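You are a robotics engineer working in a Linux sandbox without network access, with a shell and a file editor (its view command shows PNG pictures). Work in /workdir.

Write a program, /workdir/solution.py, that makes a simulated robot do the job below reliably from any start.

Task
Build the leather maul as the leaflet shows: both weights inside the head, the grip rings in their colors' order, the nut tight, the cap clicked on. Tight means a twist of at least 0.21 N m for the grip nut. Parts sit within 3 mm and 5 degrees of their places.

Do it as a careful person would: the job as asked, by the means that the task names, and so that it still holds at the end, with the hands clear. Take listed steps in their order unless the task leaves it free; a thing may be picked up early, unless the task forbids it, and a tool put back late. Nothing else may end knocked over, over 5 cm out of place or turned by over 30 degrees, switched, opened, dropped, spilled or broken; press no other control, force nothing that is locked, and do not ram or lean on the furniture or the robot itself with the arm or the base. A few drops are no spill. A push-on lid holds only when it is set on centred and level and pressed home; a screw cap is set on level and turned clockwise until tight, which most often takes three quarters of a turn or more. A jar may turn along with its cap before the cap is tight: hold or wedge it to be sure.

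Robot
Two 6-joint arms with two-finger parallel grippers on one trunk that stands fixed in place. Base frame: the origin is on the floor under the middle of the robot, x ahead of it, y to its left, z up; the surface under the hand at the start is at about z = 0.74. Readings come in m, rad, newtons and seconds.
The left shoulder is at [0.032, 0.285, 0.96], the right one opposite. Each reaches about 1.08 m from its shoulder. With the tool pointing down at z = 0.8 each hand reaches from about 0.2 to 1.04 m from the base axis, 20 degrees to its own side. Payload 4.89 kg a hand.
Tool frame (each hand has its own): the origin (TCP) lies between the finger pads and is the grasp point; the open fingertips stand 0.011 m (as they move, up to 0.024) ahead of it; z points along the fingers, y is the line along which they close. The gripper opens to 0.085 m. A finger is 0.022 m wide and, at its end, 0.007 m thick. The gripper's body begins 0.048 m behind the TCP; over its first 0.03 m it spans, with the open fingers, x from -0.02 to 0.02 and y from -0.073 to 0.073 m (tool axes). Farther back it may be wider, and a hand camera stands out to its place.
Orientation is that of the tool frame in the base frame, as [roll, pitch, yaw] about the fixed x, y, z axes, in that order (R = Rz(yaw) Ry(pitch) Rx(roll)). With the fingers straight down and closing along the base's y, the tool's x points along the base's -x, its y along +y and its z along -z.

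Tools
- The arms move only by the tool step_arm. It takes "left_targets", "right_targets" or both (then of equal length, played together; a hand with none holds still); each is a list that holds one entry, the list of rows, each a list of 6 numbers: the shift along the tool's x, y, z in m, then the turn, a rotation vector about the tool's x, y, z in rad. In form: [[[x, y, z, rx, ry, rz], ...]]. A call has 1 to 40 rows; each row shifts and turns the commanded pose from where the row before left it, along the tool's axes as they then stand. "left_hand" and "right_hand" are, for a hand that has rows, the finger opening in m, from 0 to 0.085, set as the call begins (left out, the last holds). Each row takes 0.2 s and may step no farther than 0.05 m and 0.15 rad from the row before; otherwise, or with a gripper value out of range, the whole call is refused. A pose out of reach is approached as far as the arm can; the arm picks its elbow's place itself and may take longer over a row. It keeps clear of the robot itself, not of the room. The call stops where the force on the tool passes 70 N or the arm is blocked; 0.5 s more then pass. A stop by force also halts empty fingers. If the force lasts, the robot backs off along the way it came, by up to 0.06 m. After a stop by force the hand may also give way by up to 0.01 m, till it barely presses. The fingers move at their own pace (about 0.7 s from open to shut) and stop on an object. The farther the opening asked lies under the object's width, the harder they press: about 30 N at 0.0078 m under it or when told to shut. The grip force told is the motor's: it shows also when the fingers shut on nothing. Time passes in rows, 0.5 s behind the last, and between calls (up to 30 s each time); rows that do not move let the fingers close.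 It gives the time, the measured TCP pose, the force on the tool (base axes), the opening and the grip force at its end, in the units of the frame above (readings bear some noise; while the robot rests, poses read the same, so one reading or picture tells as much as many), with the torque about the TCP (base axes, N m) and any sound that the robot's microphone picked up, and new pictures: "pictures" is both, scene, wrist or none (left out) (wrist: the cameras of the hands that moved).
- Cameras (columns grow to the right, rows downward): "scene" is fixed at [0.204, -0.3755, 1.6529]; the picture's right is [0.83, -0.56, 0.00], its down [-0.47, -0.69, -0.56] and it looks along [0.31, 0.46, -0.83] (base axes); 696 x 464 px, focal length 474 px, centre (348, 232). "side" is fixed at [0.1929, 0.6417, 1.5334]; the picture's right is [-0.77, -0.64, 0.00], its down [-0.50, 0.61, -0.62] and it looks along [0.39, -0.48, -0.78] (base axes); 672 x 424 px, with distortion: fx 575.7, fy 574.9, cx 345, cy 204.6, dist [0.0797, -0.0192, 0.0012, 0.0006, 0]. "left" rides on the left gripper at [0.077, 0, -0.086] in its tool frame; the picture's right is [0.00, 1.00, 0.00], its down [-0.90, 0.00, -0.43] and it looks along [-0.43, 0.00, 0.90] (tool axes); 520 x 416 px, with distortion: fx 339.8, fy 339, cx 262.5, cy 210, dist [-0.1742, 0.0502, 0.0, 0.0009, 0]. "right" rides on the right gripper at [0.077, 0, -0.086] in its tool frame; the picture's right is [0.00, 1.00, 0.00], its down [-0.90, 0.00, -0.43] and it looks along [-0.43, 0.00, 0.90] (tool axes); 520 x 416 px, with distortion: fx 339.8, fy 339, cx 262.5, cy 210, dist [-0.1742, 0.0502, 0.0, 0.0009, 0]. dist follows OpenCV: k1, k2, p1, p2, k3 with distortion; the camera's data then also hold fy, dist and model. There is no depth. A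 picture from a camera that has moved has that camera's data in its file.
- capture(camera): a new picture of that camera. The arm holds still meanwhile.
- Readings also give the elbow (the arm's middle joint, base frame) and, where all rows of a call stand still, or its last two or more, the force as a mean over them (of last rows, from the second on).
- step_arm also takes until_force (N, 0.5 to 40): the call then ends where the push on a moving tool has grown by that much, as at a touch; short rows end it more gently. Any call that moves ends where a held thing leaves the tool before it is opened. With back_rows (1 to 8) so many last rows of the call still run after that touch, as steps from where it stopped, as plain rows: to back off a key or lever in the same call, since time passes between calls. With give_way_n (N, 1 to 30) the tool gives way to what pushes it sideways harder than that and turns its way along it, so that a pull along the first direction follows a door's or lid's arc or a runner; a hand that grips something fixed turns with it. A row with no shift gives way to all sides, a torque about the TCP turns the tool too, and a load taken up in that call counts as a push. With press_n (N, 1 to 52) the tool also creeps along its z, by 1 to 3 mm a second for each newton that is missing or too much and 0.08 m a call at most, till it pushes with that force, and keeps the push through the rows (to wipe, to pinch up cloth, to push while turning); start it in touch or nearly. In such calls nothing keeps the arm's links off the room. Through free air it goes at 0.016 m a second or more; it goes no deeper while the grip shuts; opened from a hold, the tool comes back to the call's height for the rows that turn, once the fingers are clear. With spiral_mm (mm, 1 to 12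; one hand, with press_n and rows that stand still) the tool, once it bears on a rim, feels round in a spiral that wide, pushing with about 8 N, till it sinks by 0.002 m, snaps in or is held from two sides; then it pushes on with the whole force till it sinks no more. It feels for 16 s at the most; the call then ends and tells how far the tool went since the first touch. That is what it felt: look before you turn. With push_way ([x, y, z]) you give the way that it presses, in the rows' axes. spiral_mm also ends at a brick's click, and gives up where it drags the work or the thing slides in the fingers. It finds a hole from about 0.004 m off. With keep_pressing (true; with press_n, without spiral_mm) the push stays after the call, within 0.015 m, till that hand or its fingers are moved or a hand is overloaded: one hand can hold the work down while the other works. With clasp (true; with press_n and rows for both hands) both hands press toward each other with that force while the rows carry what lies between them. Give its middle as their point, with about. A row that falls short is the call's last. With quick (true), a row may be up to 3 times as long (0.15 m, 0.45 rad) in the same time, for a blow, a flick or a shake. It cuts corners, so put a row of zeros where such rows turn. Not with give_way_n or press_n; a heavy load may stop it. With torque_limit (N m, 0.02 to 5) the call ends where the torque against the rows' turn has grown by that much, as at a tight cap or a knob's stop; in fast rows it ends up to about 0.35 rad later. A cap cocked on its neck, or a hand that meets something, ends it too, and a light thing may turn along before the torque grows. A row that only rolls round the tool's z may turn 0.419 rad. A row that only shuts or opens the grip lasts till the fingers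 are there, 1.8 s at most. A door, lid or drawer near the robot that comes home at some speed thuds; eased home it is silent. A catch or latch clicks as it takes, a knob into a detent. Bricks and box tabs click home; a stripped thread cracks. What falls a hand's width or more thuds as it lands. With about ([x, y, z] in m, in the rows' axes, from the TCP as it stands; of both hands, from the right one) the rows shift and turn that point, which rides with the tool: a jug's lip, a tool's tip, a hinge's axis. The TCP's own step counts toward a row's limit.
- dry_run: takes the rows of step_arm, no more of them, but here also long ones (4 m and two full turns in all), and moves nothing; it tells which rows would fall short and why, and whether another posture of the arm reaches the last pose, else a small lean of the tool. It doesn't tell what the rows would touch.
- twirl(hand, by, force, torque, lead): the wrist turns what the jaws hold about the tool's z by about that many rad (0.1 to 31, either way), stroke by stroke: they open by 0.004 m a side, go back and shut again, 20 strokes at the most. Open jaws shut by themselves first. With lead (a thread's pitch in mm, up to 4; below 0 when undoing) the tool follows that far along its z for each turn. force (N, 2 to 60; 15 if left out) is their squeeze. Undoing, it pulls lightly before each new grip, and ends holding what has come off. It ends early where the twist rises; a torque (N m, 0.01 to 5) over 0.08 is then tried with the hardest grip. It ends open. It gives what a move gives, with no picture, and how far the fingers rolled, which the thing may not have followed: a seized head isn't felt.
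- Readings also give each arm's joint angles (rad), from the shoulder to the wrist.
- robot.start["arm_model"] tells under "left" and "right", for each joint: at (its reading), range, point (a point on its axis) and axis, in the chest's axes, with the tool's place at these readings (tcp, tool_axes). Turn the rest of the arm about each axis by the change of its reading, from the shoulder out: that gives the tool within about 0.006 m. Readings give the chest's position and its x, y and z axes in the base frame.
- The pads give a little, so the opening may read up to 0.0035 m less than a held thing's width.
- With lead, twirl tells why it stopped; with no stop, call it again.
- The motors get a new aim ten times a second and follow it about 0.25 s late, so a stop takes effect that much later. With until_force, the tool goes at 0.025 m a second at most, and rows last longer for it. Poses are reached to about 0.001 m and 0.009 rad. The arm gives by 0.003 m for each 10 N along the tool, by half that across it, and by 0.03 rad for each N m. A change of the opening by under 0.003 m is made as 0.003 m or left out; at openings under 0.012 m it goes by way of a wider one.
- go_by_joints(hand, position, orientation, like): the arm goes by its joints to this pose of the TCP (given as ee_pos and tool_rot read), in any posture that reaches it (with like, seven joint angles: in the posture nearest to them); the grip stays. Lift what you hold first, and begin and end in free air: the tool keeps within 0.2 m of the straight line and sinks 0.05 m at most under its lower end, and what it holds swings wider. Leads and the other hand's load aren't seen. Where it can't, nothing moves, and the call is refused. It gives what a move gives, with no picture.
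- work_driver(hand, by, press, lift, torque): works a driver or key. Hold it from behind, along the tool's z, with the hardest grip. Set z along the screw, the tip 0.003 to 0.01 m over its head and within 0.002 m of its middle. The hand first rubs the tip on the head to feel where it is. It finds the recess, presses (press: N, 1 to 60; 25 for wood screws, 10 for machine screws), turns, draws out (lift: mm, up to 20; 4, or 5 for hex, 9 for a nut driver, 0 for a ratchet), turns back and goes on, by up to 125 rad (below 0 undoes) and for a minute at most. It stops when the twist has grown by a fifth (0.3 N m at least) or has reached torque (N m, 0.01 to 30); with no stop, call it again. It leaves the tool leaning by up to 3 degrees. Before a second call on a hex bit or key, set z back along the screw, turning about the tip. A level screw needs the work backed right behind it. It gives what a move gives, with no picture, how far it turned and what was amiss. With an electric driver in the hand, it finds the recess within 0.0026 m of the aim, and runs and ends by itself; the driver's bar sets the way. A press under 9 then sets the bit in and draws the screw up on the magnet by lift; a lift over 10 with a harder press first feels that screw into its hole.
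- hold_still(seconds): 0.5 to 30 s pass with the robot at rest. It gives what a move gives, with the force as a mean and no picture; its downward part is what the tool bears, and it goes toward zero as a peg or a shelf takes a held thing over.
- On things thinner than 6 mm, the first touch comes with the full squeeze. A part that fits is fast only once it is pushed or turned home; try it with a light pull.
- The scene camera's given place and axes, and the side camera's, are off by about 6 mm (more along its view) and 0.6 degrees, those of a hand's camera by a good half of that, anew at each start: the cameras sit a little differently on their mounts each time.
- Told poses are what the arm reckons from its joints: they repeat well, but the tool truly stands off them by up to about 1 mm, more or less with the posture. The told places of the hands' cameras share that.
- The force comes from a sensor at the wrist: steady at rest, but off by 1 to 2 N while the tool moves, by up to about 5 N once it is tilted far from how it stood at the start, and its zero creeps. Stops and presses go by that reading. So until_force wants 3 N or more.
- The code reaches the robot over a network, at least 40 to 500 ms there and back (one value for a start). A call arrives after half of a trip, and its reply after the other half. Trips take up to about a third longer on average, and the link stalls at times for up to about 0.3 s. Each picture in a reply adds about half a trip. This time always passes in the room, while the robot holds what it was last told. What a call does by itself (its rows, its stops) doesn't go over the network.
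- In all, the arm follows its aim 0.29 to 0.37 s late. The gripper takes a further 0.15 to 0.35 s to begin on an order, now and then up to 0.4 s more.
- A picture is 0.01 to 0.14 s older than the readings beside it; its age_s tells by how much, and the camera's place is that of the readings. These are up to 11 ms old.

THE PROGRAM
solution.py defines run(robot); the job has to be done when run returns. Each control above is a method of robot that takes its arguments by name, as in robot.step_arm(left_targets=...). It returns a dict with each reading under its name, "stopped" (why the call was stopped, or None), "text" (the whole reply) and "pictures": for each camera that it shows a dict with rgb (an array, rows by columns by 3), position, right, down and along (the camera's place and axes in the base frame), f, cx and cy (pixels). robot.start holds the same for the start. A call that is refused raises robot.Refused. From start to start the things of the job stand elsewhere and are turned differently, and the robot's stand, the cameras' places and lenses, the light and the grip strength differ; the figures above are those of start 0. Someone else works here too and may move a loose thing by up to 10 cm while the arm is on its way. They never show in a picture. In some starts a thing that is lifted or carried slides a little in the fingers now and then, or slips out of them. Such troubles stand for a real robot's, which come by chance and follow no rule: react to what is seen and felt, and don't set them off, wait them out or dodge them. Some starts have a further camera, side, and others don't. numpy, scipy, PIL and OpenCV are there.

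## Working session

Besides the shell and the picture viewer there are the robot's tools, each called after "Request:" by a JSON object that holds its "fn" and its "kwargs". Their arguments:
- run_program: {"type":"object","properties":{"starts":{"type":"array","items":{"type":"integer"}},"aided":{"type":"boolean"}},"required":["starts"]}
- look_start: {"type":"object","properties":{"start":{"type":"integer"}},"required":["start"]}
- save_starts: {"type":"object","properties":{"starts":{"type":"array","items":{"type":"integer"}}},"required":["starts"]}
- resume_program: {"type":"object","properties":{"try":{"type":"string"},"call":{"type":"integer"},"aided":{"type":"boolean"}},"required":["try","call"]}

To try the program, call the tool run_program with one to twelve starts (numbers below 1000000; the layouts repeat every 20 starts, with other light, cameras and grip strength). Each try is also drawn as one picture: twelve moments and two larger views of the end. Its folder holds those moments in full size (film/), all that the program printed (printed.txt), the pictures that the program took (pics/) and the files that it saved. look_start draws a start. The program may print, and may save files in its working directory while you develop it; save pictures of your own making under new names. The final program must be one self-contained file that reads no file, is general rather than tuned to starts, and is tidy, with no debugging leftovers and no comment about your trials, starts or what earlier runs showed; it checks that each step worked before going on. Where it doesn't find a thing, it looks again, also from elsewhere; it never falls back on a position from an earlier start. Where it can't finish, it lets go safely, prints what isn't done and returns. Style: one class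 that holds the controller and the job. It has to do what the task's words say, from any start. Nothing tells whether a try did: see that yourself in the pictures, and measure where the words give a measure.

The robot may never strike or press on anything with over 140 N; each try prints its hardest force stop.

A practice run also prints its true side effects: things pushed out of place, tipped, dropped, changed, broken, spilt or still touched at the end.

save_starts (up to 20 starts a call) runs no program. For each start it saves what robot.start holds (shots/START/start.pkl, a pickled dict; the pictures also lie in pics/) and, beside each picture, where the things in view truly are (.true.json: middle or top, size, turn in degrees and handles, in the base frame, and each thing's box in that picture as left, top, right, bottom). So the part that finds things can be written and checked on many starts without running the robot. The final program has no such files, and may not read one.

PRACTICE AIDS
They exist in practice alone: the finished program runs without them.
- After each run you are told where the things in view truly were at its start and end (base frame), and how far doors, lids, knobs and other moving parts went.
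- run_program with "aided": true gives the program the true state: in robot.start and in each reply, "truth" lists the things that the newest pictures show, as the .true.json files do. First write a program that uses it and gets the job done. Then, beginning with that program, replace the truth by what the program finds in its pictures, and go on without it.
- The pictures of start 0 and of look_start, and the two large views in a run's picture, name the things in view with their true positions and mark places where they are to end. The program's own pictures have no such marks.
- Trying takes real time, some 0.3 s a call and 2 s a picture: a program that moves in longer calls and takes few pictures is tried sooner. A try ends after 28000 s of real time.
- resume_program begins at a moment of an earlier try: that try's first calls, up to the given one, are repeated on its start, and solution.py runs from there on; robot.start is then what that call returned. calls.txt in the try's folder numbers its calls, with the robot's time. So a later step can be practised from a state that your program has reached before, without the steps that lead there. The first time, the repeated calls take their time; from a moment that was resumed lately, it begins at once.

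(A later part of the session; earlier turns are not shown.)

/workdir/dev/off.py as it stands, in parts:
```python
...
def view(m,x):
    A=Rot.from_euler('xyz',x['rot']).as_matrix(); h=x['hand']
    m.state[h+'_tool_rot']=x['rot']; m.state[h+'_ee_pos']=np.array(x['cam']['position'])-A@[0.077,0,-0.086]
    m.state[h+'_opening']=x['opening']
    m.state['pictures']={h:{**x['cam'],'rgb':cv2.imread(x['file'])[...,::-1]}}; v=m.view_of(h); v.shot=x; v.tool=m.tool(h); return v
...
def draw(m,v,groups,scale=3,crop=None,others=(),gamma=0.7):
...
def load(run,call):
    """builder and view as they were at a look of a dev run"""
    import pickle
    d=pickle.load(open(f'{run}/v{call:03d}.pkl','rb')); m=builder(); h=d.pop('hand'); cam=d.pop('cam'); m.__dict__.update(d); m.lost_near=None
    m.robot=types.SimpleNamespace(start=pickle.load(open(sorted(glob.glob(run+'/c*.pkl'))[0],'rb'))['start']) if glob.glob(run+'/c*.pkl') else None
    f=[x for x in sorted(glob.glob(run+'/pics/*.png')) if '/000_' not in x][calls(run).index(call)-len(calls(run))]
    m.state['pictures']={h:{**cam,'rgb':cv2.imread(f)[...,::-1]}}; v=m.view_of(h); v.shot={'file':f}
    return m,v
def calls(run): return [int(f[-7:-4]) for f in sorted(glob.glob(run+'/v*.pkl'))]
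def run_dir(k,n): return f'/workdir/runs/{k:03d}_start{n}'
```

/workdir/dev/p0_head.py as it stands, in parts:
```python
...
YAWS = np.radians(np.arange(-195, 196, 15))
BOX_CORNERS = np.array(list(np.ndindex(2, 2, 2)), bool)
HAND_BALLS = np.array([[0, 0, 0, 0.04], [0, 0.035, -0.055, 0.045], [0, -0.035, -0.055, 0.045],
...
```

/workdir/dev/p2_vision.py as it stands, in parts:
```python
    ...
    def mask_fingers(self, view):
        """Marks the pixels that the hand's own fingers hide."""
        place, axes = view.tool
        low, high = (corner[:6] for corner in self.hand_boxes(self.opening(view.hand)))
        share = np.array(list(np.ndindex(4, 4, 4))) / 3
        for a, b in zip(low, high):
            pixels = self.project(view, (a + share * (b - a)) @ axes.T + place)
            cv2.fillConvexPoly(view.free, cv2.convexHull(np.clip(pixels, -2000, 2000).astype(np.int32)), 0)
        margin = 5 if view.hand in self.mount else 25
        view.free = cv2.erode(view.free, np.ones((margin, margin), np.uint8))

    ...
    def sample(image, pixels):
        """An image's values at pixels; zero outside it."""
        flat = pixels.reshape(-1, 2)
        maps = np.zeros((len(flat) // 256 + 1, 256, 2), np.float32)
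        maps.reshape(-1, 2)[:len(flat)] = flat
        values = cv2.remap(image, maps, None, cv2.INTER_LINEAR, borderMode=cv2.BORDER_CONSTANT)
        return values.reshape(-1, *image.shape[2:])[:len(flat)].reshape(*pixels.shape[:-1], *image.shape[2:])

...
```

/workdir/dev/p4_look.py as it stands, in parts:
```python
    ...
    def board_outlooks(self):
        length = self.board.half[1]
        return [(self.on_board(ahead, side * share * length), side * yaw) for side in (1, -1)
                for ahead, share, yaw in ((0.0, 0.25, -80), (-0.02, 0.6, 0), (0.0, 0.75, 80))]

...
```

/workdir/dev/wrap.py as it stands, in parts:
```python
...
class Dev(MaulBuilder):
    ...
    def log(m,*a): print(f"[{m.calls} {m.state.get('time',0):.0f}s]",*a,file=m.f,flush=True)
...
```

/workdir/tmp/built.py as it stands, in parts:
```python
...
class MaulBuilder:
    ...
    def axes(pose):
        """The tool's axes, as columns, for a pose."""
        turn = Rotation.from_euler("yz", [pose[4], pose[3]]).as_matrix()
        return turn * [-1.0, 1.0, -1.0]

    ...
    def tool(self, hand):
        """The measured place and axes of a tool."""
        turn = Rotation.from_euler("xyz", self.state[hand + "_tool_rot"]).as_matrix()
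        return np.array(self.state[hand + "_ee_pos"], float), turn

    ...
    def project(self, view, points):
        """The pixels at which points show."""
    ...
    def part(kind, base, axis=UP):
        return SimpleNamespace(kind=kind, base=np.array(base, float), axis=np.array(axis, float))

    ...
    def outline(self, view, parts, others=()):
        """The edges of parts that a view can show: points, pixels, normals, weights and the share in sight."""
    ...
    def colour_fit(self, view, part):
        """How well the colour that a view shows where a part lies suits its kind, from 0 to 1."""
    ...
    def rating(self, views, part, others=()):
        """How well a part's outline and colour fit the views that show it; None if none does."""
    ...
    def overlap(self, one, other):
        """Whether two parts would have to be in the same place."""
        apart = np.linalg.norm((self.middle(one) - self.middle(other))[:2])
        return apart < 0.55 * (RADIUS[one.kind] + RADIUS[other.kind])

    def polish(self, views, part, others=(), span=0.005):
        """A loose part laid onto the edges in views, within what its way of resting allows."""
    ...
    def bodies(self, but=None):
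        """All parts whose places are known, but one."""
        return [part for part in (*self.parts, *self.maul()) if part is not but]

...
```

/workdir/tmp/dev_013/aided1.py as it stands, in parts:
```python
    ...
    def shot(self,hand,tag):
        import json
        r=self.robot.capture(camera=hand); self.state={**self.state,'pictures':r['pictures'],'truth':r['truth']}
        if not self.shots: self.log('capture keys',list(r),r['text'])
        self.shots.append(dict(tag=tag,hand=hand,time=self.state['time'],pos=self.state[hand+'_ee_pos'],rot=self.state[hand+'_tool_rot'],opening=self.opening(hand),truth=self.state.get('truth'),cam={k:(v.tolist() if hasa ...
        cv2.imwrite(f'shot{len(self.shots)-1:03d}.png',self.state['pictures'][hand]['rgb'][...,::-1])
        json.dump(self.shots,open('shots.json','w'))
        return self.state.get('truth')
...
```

View /workdir/tmp/a.png

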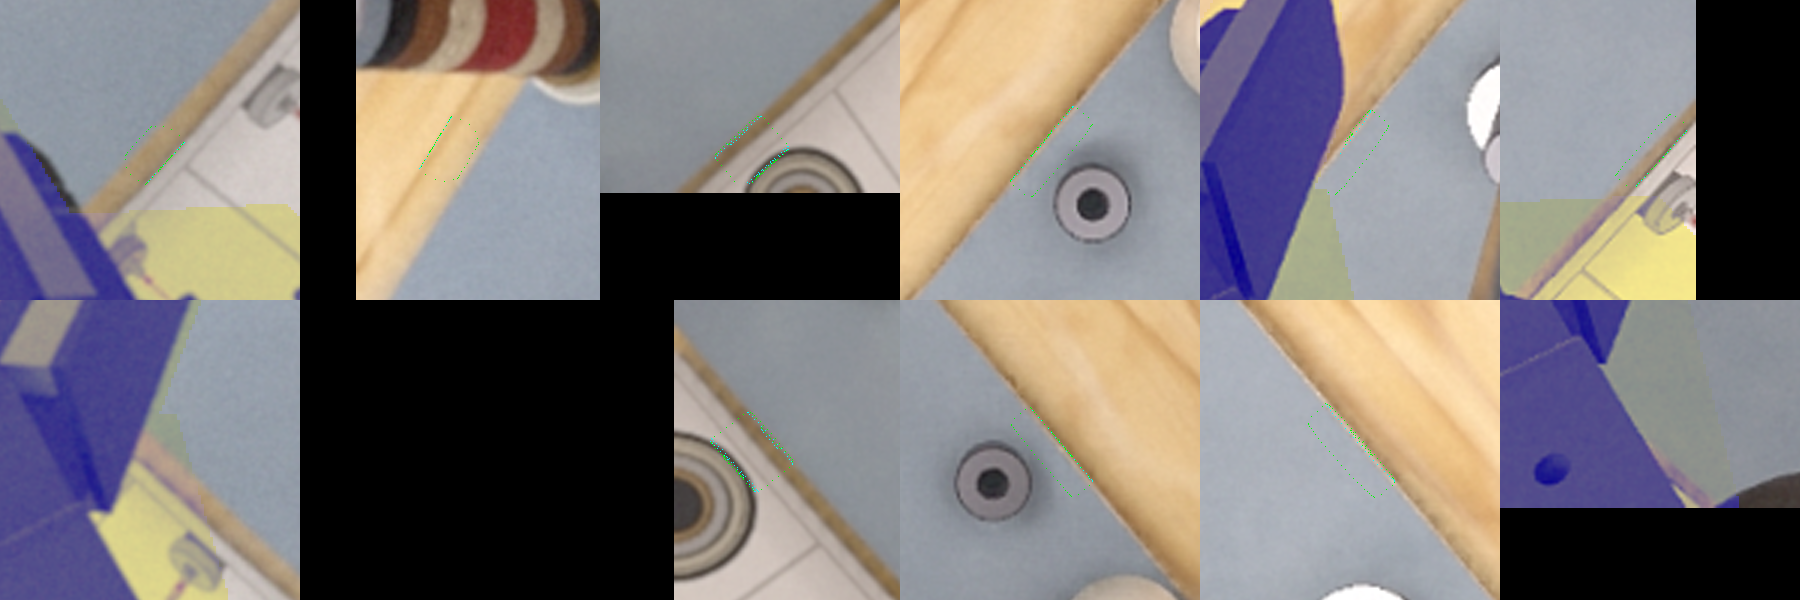

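```bash
cd /workdir && grep -E 'stock|!!' runs/015_start59/log.txt | cut -c1-200; cat > tmp/ph2.py <<'E'
import sys; sys.path.insert(0,'/workdir/dev')
from off import *
run=run_dir(15,46); print(calls(run)[:20])
for cc in (44,46):
    m,v=load(run,cc)
    for p in m.parts:
        if p.kind=='pommel':
            o=m.outline(v,[p],m.bodies(p)); s=m.polish([v],p,m.bodies(p)); print(cc,p.base,p.axis,o.share,m.rating([v],s,m.bodies(p)),m.project(v,p.base))
    cv2.imwrite(f'tmp/b{cc}.png',draw(m,v,[[p] for p in m.bodies()],scale=2,gamma=1))
cv2.imwrite('tmp/a.png',np.hstack([cv2.imread(f'tmp/b{c}.png') for c in (44,46)]))
E
OMP_NUM_THREADS=1 python3 tmp/ph2.py
```

```text
[14 32s] stock 6 views 20 s missing [] ['cap [0.923 0.145 0.75 ] [0.88 0.   0.48] 0.51']
[18 69s] stock 6 views 5 s missing [] ['cap [0.923 0.145 0.749] [ 0.88 -0.    0.48] 0.51']
[86 234s] !! TEST drop black ring
[87 236s] !! heard: thud
[89 239s] !! TROUBLE the black ring slipped out of the fingers
[89 239s] !! search ['black ring']
[93 247s] stock 2 views 0 s missing [] ['black ring [ 0.715 -0.181  0.752] [0. 0. 1.] 0.81']
[104 283s] !! jam black ring at 0.089
[228 527s] !! gone ['cap']
[240 546s] !! search ['cap']
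[244 554s] stock 2 views 0 s missing [] ['cap [ 0.885 -0.025  0.752] [0. 0. 1.] 0.86']
[289 859s] !! set down cap
[302 890s] !! TEST tip cap
[3, 5, 7, 10, 12, 14, 20, 22, 26, 33, 35, 37, 44, 46, 48, 50, 54, 61, 63, 65]
44 [0.8  0.1  0.75] [0. 0. 1.] 1.0 0.16673704643350742 [322.66 389.63]
46 [0.8  0.1  0.75] [0. 0. 1.] 1.0 0.625795951403213 [ 41.16 217.21]
```

View /workdir/tmp/a.png

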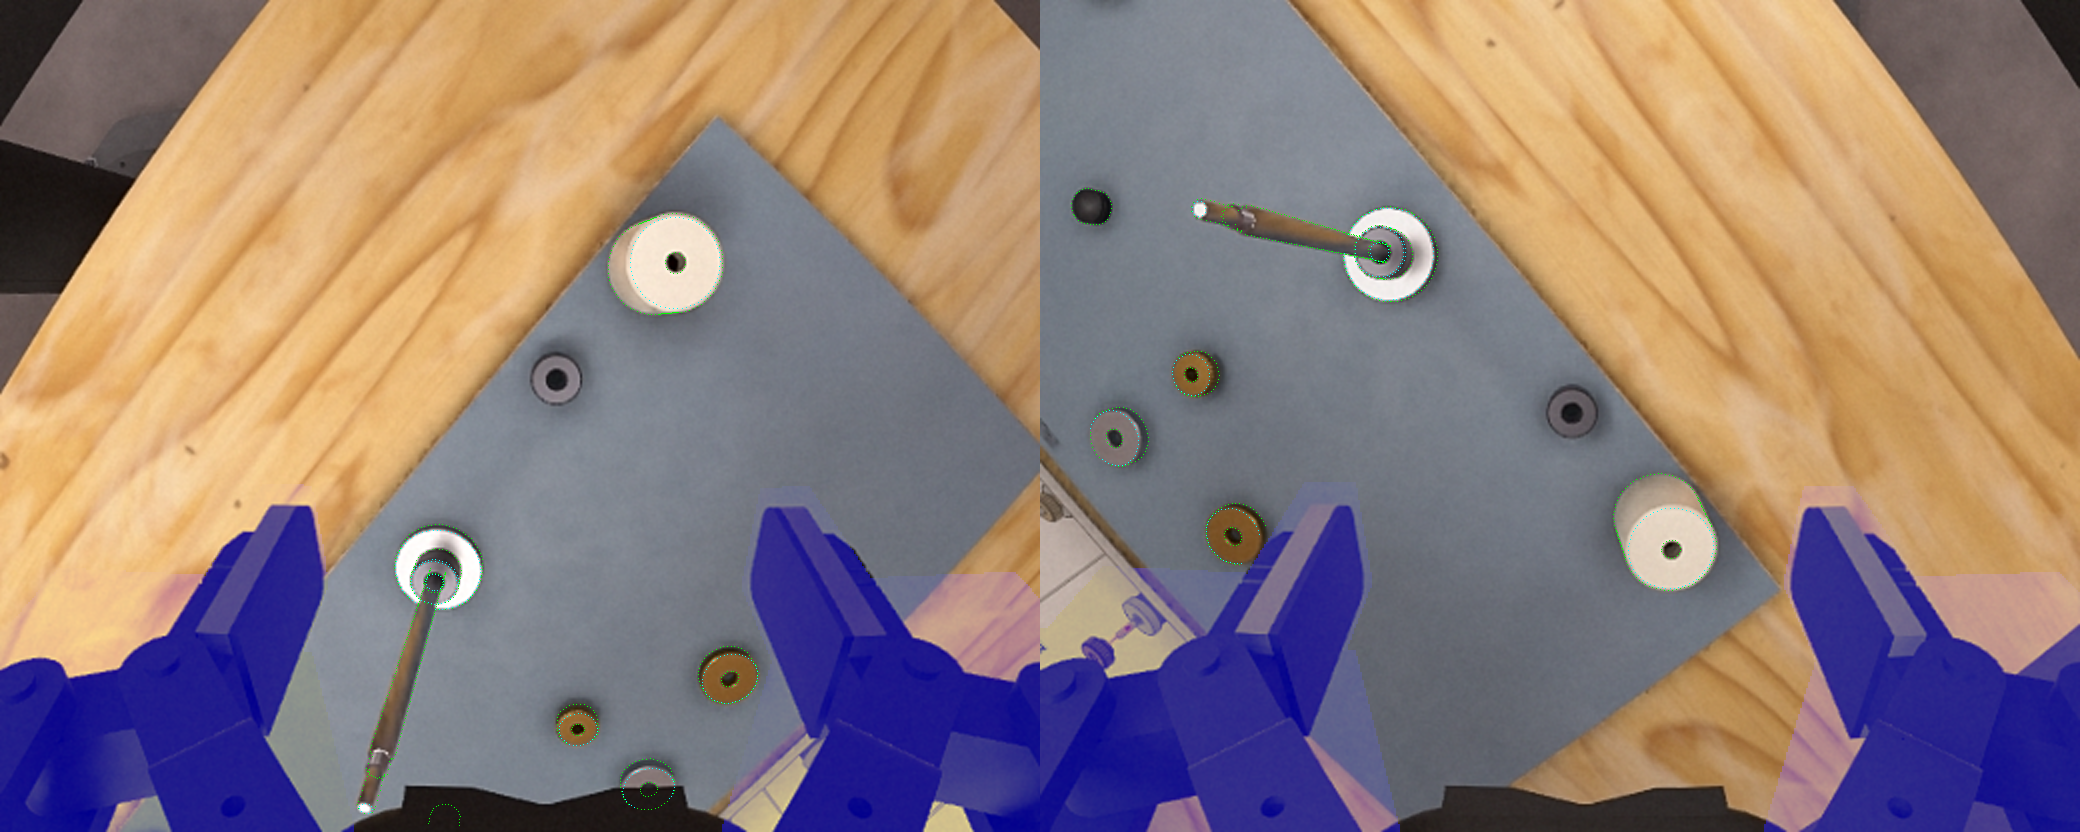

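```bash
cd /workdir && python3 - <<'E'
import re
p='dev/p2_vision.py'; s=open(p).read()
s=s.replace("low, high = (corner[:6] for corner in self.hand_boxes","low, high = (corner[:7] for corner in self.hand_boxes")
s=s.replace('"""Marks the pixels that the hand\'s own fingers hide."""','"""Marks the pixels that the hand\'s own fingers and palm hide."""')
open(p,'w').write(s)
E
cat > tmp/ph3.py <<'E'
import sys; sys.path.insert(0,'/workdir/dev')
from off import *
ims=[]
for k,n,c in ((15,46,44),(15,59,5),(15,57,251),(13,33,None)):
    run=run_dir(k,n); c=c if c in calls(run) else calls(run)[2]
    m,v=load(run,c); im=cv2.imread(v.shot['file']); cs,_=cv2.findContours(v.free,cv2.RETR_LIST,cv2.CHAIN_APPROX_NONE); im=(255*(im/255.)**0.5).astype(np.uint8); cv2.drawContours(im,cs,-1,(0,255,0),1); ims.append(im)
cv2.imwrite('tmp/a.png',np.vstack([np.hstack(ims[:2]),np.hstack(ims[2:])]))
E
OMP_NUM_THREADS=1 python3 tmp/ph3.py
```

```text
(no output)
```

View /workdir/tmp/a.png

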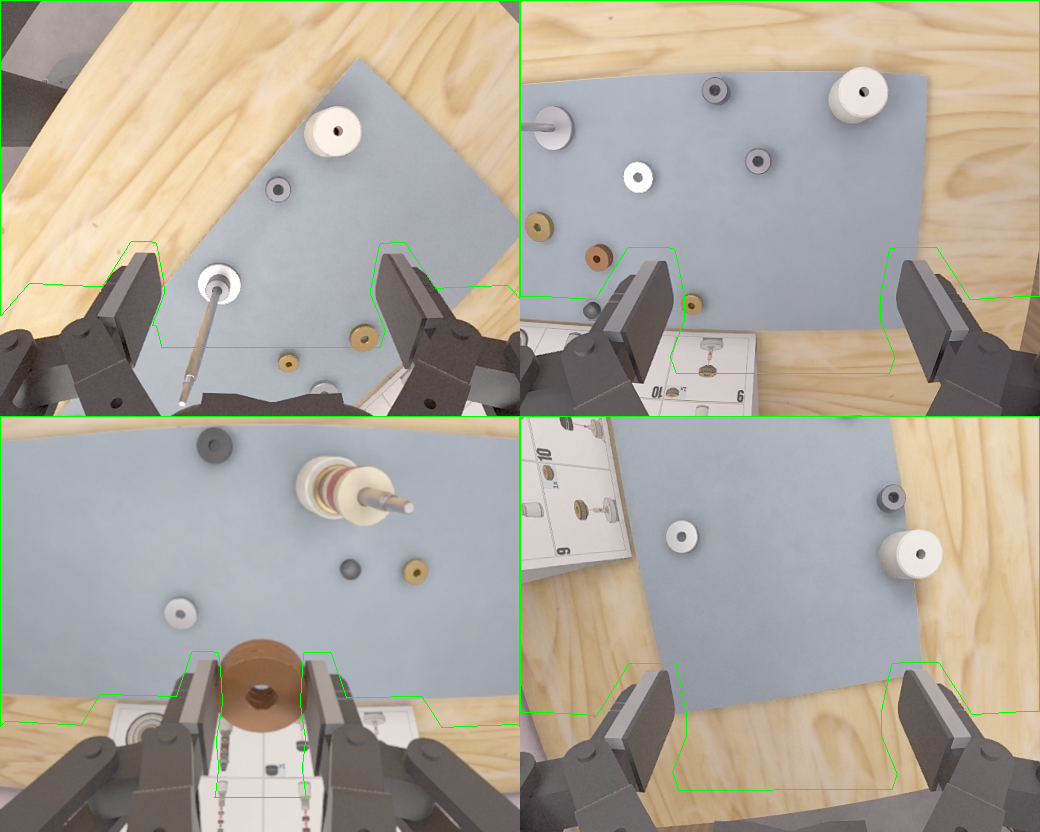

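```bash
cd /workdir && python3 - <<'E'
p='dev/p2_vision.py'; s=open(p).read()
s=s.replace("low, high = (corner[:7] for corner in self.hand_boxes","low, high = (corner[:6] for corner in self.hand_boxes")
s=s.replace("""        margin = 5 if view.hand in self.mount else 25
""","""        view.free[int(self.project(view, place + axes @ PALM_EDGE)[1]):] = 0
        margin = 5 if view.hand in self.mount else 25
""")
open(p,'w').write(s)
p='dev/p0_head.py'; s=open(p).read()
s=s.replace("BOX_CORNERS =","PALM_EDGE = np.array([0.02, 0.0, -0.048])\nBOX_CORNERS =")
open(p,'w').write(s)
E
OMP_NUM_THREADS=1 python3 tmp/ph3.py; cp tmp/a.png tmp/a1.png
cat > tmp/cov.py <<'E'
import sys; sys.path.insert(0,'/workdir/dev')
from off import *
ims=[]
for run in sorted(glob.glob('/workdir/runs/01[35]_*')):
    cs=calls(run); m1,_=load(run,cs[7]); B=m1.board
    a,l=np.meshgrid(np.arange(-0.2,0.2,0.004),np.arange(-0.46,0.46,0.004),indexing='ij')
    P=np.dstack([B.centre+np.dstack([a,l])@B.axes.T,np.full(a.shape,B.top+0.01)]); cnt=0
    for c in cs[:6]:
        m,v=load(run,c); px=m.project(v,P); ok=np.ones(a.shape,bool)
        for d in ([.018,0,0],[-.018,0,0],[0,.018,0],[0,-.018,0]): ok&=m.sample(v.free,m.project(v,P+d))>0
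        cnt=cnt+ok
    on=(np.abs(a)<B.half[0]-0.015)&(np.abs(l)<B.half[1]-0.015)
    print(run[-11:],v.focus[0],(cnt[on]==0).mean().round(3),(cnt[on]==1).mean().round(3))
    im=np.array([[0,0,255],[0,200,255],[0,200,0],[0,140,0],[0,100,0],[0,80,0],[0,60,0]],np.uint8)[cnt]; im[~on]//=2; ims.append(cv2.copyMakeBorder(im[::-1,::-1],3,3,3,3,0))
cv2.imwrite('tmp/a.png',np.vstack([np.hstack(ims[i:i+4]) for i in range(0,24,4)]))
E
OMP_NUM_THREADS=1 python3 tmp/cov.py
```

```text
013_start22 339.8 0.015 0.046
013_start23 339.8 0.01 0.048
013_start24 339.8 0.014 0.049
013_start25 339.8 0.011 0.035
013_start27 339.8 0.014 0.048
013_start28 339.8 0.015 0.043
013_start30 339.8 0.02 0.05
013_start31 339.8 0.006 0.043
013_start32 339.8 0.008 0.045
013_start33 339.8 0.013 0.047
013_start34 339.8 0.013 0.044
013_start35 339.8 0.011 0.043
015_start40 339.8 0.011 0.041
015_start41 339.8 0.009 0.042
015_start44 339.8 0.011 0.041
015_start45 339.8 0.015 0.04
015_start46 339.8 0.012 0.042
015_start47 339.8 0.015 0.044
015_start49 339.8 0.011 0.045
015_start54 339.8 0.014 0.044
015_start56 339.8 0.014 0.045
015_start57 339.8 0.012 0.039
015_start58 339.8 0.012 0.04
015_start59 339.8 0.018 0.043
```

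View /workdir/tmp/a.png

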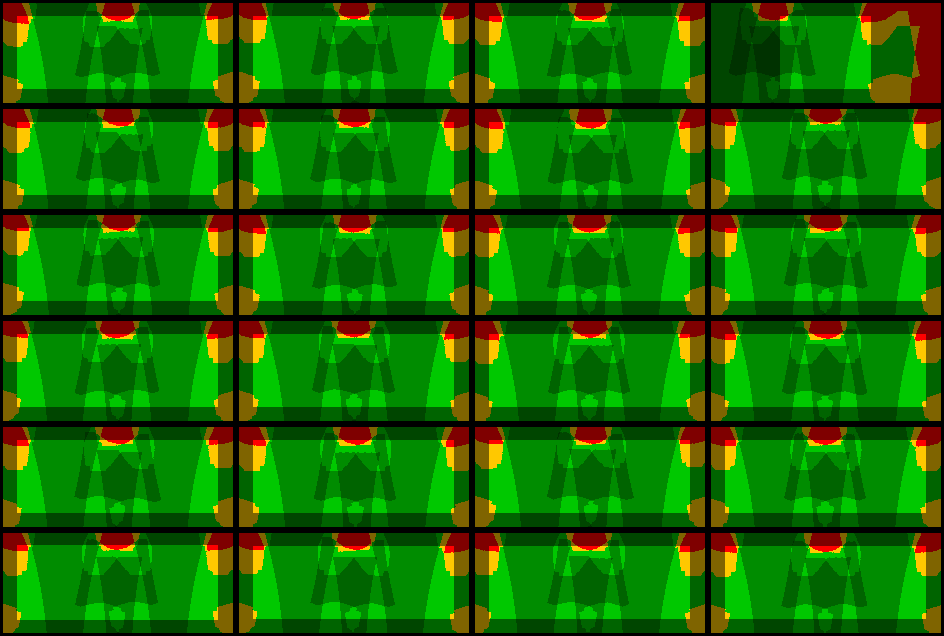

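View /workdir/tmp/a1.png

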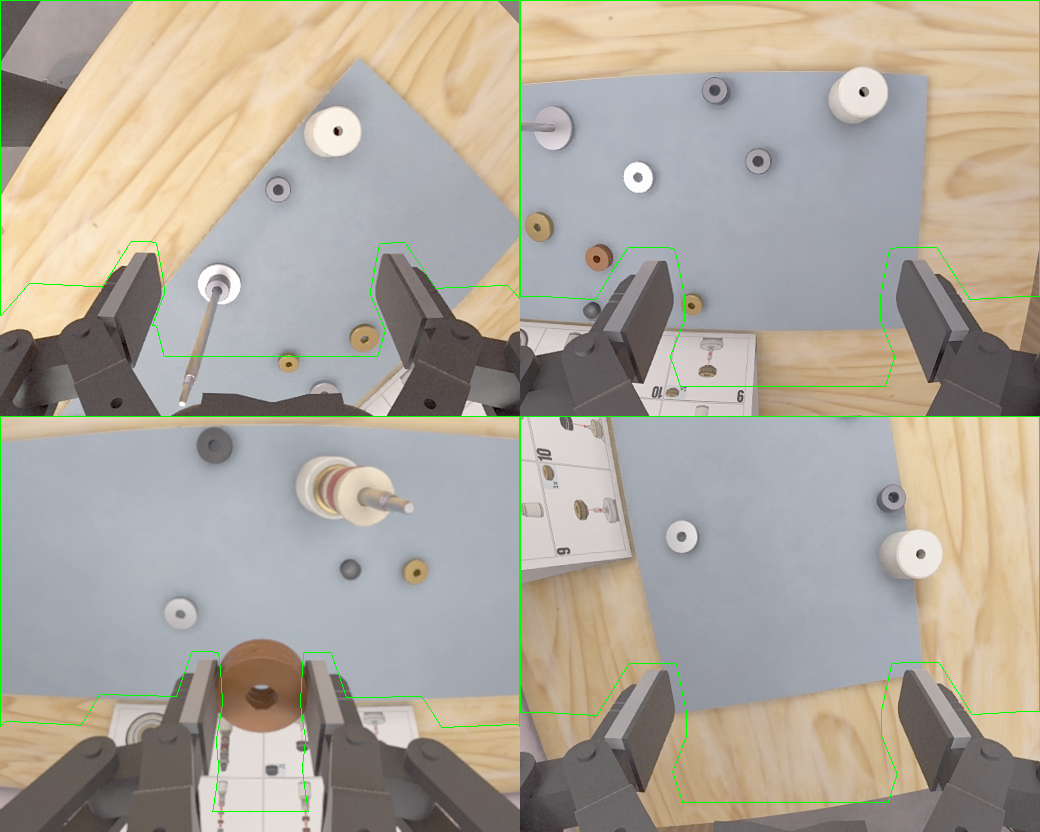

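```bash
cd /workdir && cat > tmp/cov2.py <<'E'
import sys; sys.path.insert(0,'/workdir/dev')
from off import *
import copy,itertools
run=run_dir(15,59); cs=calls(run); m,v0=load(run,cs[1]); m.mount={}; B=m.board
print(B)
B.centre=np.array([0.70,0.0]); B.axes=np.eye(2); B.half=np.array([0.1625,0.4175])
rel=v0.tool[1].T@v0.axes
a,l=np.meshgrid(np.arange(-0.2,0.2,0.008),np.arange(-0.46,0.461,0.008),indexing='ij')
P=np.dstack([B.centre+np.dstack([a,l]),np.full(a.shape,B.top+0.01)])
def cover(ahead,left,yaw):
    pose=np.r_[B.centre+[ahead,left],B.top+0.3,np.radians([yaw,15])]; A=m.axes(pose); v=copy.copy(v0); v.place=pose[:3]+A@[0.077,0,-0.086]; v.axes=A@rel
    ok=np.ones(a.shape,bool)
    for d in ([.02,0,0],[-.02,0,0],[0,.02,0],[0,-.02,0]): ok&=m.sample(v.free,m.project(v,P+d))>0
    return ok&(np.linalg.norm(P[...,:2]-v.place[:2],axis=2)<0.3)
on=(np.abs(a)<B.half[0]+0.005)&(np.abs(l)<B.half[1]+0.005)
def total(os): return sum(cover(ah,s*sh*B.half[1],s*y).astype(int) for s in (1,-1) for ah,sh,y in os)
def show(os):
    c=total(os); print(os,[(c[on]==k).mean().round(3) for k in range(3)])
    im=np.array([[0,0,255],[0,200,255],[0,200,0],[0,140,0],[0,100,0],[0,80,0],[0,60,0],[0,60,0],[0,60,0]],np.uint8)[c]; im[~on]//=2; return cv2.resize(cv2.copyMakeBorder(im[::-1,::-1],2,2,2,2,0),None,fx=4,fy=4,interpolation=0)
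C={(ah,sh,y):sum(cover(ah,s*sh*B.half[1],s*y).astype(int) for s in (1,-1))[on] for ah in(-0.06,0,0.06) for sh in (0.1,0.25,0.4,0.6,0.75,0.9) for y in(-80,0,80)}
best=sorted(itertools.combinations(C,3),key=lambda o:(lambda c:5*(c==0).sum()+(c==1).sum())(sum(C[k] for k in o)))[:3]
best4=sorted([b+(k,) for b in sorted(itertools.combinations(C,3),key=lambda o:(lambda c:5*(c==0).sum()+(c==1).sum())(sum(C[k] for k in o)))[:300] for k in C],key=lambda o:(lambda c:20*(c==0).sum()+5*(c==1).sum()+(c==2).sum())(sum(C[k] for k in o)))[:8:3]
ims=[show(o) for o in [((0,.25,-80),(-.02,.6,0),(0,.75,80)),*best,*best4,((0.05,.25,-80),(-0.05,.25,-80),(-.02,.6,0),(0.05,.75,80))]]
cv2.imwrite('tmp/a.png',np.vstack([np.hstack(ims[i:i+2]) for i in range(0,8,2)]))
E
OMP_NUM_THREADS=1 python3 tmp/cov2.py
```

```text
namespace(top=0.752, centre=array([ 0.74, -0.01]), axes=array([[ 1., -0.],
       [ 0.,  1.]]), half=array([0.16, 0.41]))
((0, 0.25, -80), (-0.02, 0.6, 0), (0, 0.75, 80)) [np.float64(0.032), np.float64(0.068), np.float64(0.324)]
((-0.06, 0.1, 0), (0.06, 0.6, -80), (0.06, 0.75, -80)) [np.float64(0.0), np.float64(0.0), np.float64(0.557)]
((-0.06, 0.1, 0), (0.06, 0.6, -80), (0.06, 0.9, -80)) [np.float64(0.0), np.float64(0.0), np.float64(0.664)]
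((0, 0.1, 0), (0.06, 0.6, -80), (0.06, 0.75, -80)) [np.float64(0.0), np.float64(0.0), np.float64(0.491)]
((0, 0.4, 0), (0.06, 0.4, 80), (0.06, 0.6, -80), (-0.06, 0.6, -80)) [np.float64(0.0), np.float64(0.0), np.float64(0.02)]
((-0.06, 0.75, 0), (0.06, 0.1, -80), (0.06, 0.6, -80), (-0.06, 0.6, -80)) [np.float64(0.0), np.float64(0.0), np.float64(0.022)]
((0, 0.4, 0), (0.06, 0.4, 80), (0.06, 0.6, -80), (-0.06, 0.9, 0)) [np.float64(0.0), np.float64(0.0), np.float64(0.022)]
((0.05, 0.25, -80), (-0.05, 0.25, -80), (-0.02, 0.6, 0), (0.05, 0.75, 80)) [np.float64(0.0), np.float64(0.082), np.float64(0.204)]
```

View /workdir/tmp/a.png

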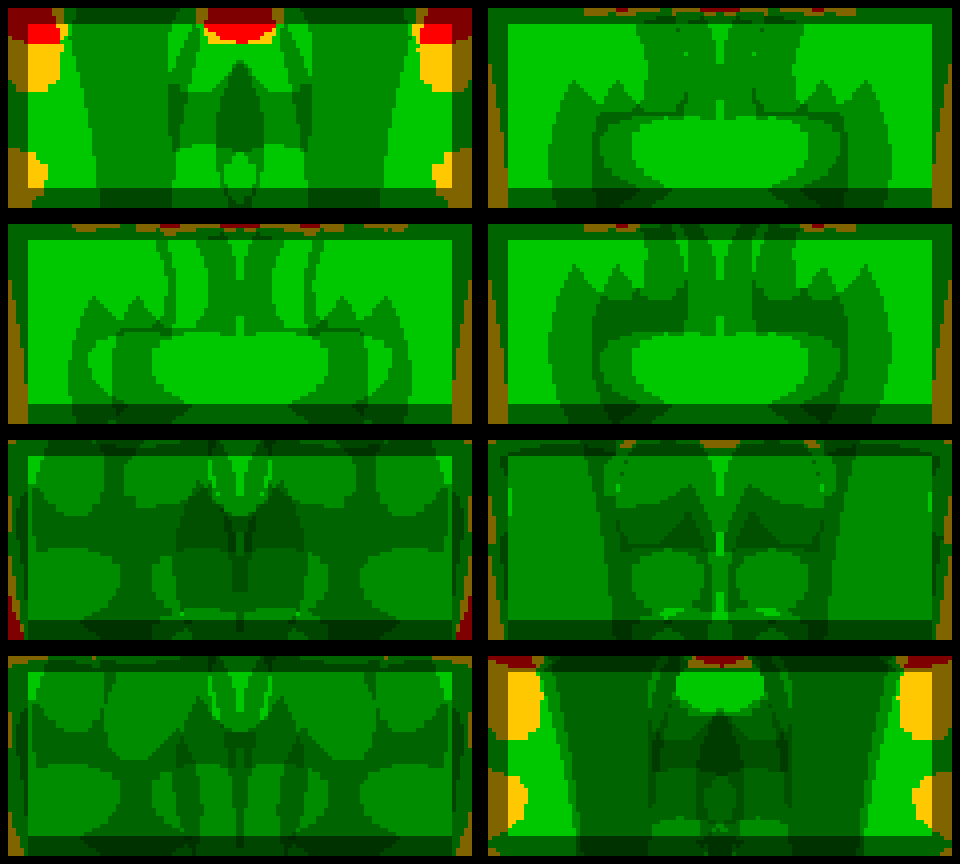

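```bash
cd /workdir && python3 - <<'E'
p='dev/p4_look.py'; s=open(p).read()
s=s.replace("for ahead, share, yaw in ((0.0, 0.25, -80), (-0.02, 0.6, 0), (0.0, 0.75, 80))]","for ahead, share, yaw in ((0.06, 0.6, -80), (-0.06, 0.6, -80), (0.0, 0.4, 0), (0.06, 0.4, 80))]")
open(p,'w').write(s)
E
cat > tmp/ph4.py <<'E'
import sys,re; sys.path.insert(0,'/workdir/dev')
from off import *
from scipy.linalg import eigh
out=[]
for run in sorted(glob.glob('/workdir/runs/01[35]_*')):
    if run.endswith('013_start25'): continue
    for l in open(run+'/log.txt'):
        g=re.match(r'\[(\d+) \d+s\] stock (\d+) views.*',l)
        if not g or (int(g[1])<15): continue
        for k,b,a,r in re.findall(r"'([a-z ]+) \[([^\]]*)\] \[([^\]]*)\] ([\d.]+)'",l):
            b=np.array(b.split(),float); a=np.array(a.split(),float); a/=np.linalg.norm(a)
            if a[2]>0.99 and float(r)>0.7: continue
            cs=[x for x in calls(run) if x<=int(g[1])][-int(g[2]):]
            m,_=load(run,[x for x in calls(run) if x>=cs[-1]+(1 if int(g[1])<20 else 0)][0]); vs=[load(run,c)[1] for c in cs]
            p=m.part(k,b,a); others=[q for q in m.bodies() if not m.overlap(p,q)]
            p=m.polish(vs,p,others,span=0.002)
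            T=[t for t in (load(run,cs[-1])[0].state.get('truth') or [])]
            rows=[]
            for v in vs:
                o=m.outline(v,[p],others)
                if o.share<(0.3 if k=='core' else 0.6): continue
                ai=np.sum(m.sample(v.edges,o.pixels)*o.pattern,axis=1); w=o.weights/o.weights.sum()
                N=o.normals; ev=eigh((N.T*ai)@N,(N.T*w)@N)[0]
                ang=(np.arctan2(N[:,1],N[:,0])%np.pi); bins=np.array([np.sum(ai*np.cos(ang-t)**8)/(np.sum(w*np.cos(ang-t)**8)+0.01) for t in np.arange(8)*np.pi/8])
                rows.append((ai.sum(),ev[0],bins.min(),bins.mean(),m.colour_fit(v,p),o.share))
            rows=np.array(rows); print(run[-11:],g[1],k,p.base.round(2),p.axis.round(1),r,len(rows),np.average(rows,axis=0,weights=rows[:,-1]**4) if len(rows) else '',flush=True)
E
OMP_NUM_THREADS=1 python3 tmp/ph4.py
```

```text
013_start23 17 core [0.6  0.08 0.75] [0. 0. 1.] 0.59 3 [0.63 0.61 0.53 0.59 1.   0.67]
013_start24 18 brown ring [ 0.53 -0.22  0.75] [-0.6  0.   0.8] 0.80 3 [0.8  0.79 0.74 0.77 1.   1.  ]
013_start27 17 core [ 0.56 -0.14  0.77] [-1.   0.  -0.1] 0.48 3 [0.5  0.47 0.42 0.49 0.65 0.66]
013_start27 26 core [ 0.55 -0.14  0.77] [-1.   0.  -0.1] 0.54 2 [0.55 0.46 0.41 0.5  1.   1.  ]
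013_start34 18 weight [0.49 0.21 0.75] [1. 0. 0.] 0.51 3 [0.51 0.47 0.41 0.5  1.   1.  ]
013_start35 18 cream ring [ 0.52 -0.11  0.75] [-0.5 -0.   0.8] 0.61 3 [0.61 0.47 0.37 0.58 1.   1.  ]
015_start41 232 nut [0.8  0.13 0.75] [0.8 0.  0.6] 0.68 1 [ 0.66  0.02 -0.08  0.37  1.    1.  ]
015_start41 237 nut [ 0.47 -0.05  0.75] [-0.9  0.   0.5] 0.61 1 [ 0.61 -0.13 -0.22  0.31  1.    1.  ]
015_start41 245 nut [0.8  0.05 0.75] [0.7 0.  0.7] 0.67 1 [ 0.67 -0.16 -0.2   0.32  1.    1.  ]
015_start41 261 nut [ 0.47 -0.14  0.75] [-0.9  0.1  0.5] 0.63 1 [ 0.63 -0.04 -0.13  0.33  1.    1.  ]
015_start41 269 nut [ 0.8  -0.01  0.75] [0.7 0.  0.7] 0.61 1 [ 0.62 -0.25 -0.32  0.27  1.    0.93]
015_start44 18 brown ring [ 0.53 -0.22  0.75] [-0.6 -0.   0.8] 0.77 3 [0.77 0.76 0.71 0.74 1.   1.  ]
015_start45 18 red ring [ 0.53 -0.21  0.75] [-0.6  0.   0.8] 0.78 3 [0.78 0.76 0.7  0.75 1.   1.  ]
015_start46 46 weight [0.56 0.28 0.75] [0. 0. 1.] 0.64 2 [0.64 0.61 0.56 0.62 1.   1.  ]
015_start46 46 pommel [0.53 0.28 0.77] [1. 0. 0.] 0.59 2 [ 0.6  -0.19 -0.18  0.3   0.99  1.  ]
015_start46 65 pommel [0.53 0.08 0.77] [ 1. -0.  0.] 0.45 2 [ 0.5  -0.07 -0.16  0.26  0.99  0.95]
015_start46 221 pommel [0.86 0.21 0.75] [ 0.7 -0.   0.7] 0.53 1 [ 0.58 -0.46 -0.41  0.22  0.86  0.88]
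015_start47 17 core [ 0.55 -0.14  0.77] [-1.   0.  -0.1] 0.56 2 [0.59 0.54 0.47 0.55 0.59 0.66]
015_start49 34 weight [0.65 0.08 0.75] [0. 0. 1.] 0.65 2 [0.65 0.62 0.56 0.63 1.   1.  ]
015_start54 18 weight [0.49 0.21 0.75] [1. 0. 0.] 0.53 3 [0.53 0.5  0.43 0.52 1.   1.  ]
015_start57 17 weight [ 0.52 -0.12  0.75] [0. 0. 1.] 0.59 2 [0.66 0.59 0.52 0.64 1.   1.  ]
015_start57 63 head [0.5  0.25 0.78] [-0.  1. -0.] 0.78 2 [0.78 0.76 0.67 0.74 1.   1.  ]
015_start57 105 collar [0.43 0.17 0.74] [0. 0. 1.] 0.67 2 [0.67 0.64 0.59 0.64 1.   1.  ]
015_start58 50 weight [ 0.8  -0.21  0.75] [0.8 0.  0.6] 0.50 2 [ 0.54 -0.33 -0.38  0.23  0.94  0.96]
015_start58 69 weight [0.62 0.35 0.75] [-0.   0.9  0.4] 0.49 1 [ 0.53 -0.13 -0.12  0.28  0.95  0.71]
015_start58 77 weight [0.78 0.11 0.75] [0.9 0.  0.5] 0.46 2 [ 0.45 -0.12 -0.12  0.24  0.93  0.71]
015_start58 106 weight [0.62 0.35 0.75] [-0.   0.9  0.4] 0.51 1 [ 0.49 -0.08 -0.06  0.27  0.95  0.61]
015_start58 127 weight [ 0.82 -0.21  0.75] [ 0.9 -0.   0.5] 0.45 4 [ 0.48 -0.25 -0.31  0.21  0.89  1.  ]
015_start59 18 cap [0.92 0.15 0.75] [0.9 0.  0.5] 0.51 3 [0.52 0.18 0.11 0.4  0.97 1.  ]
```

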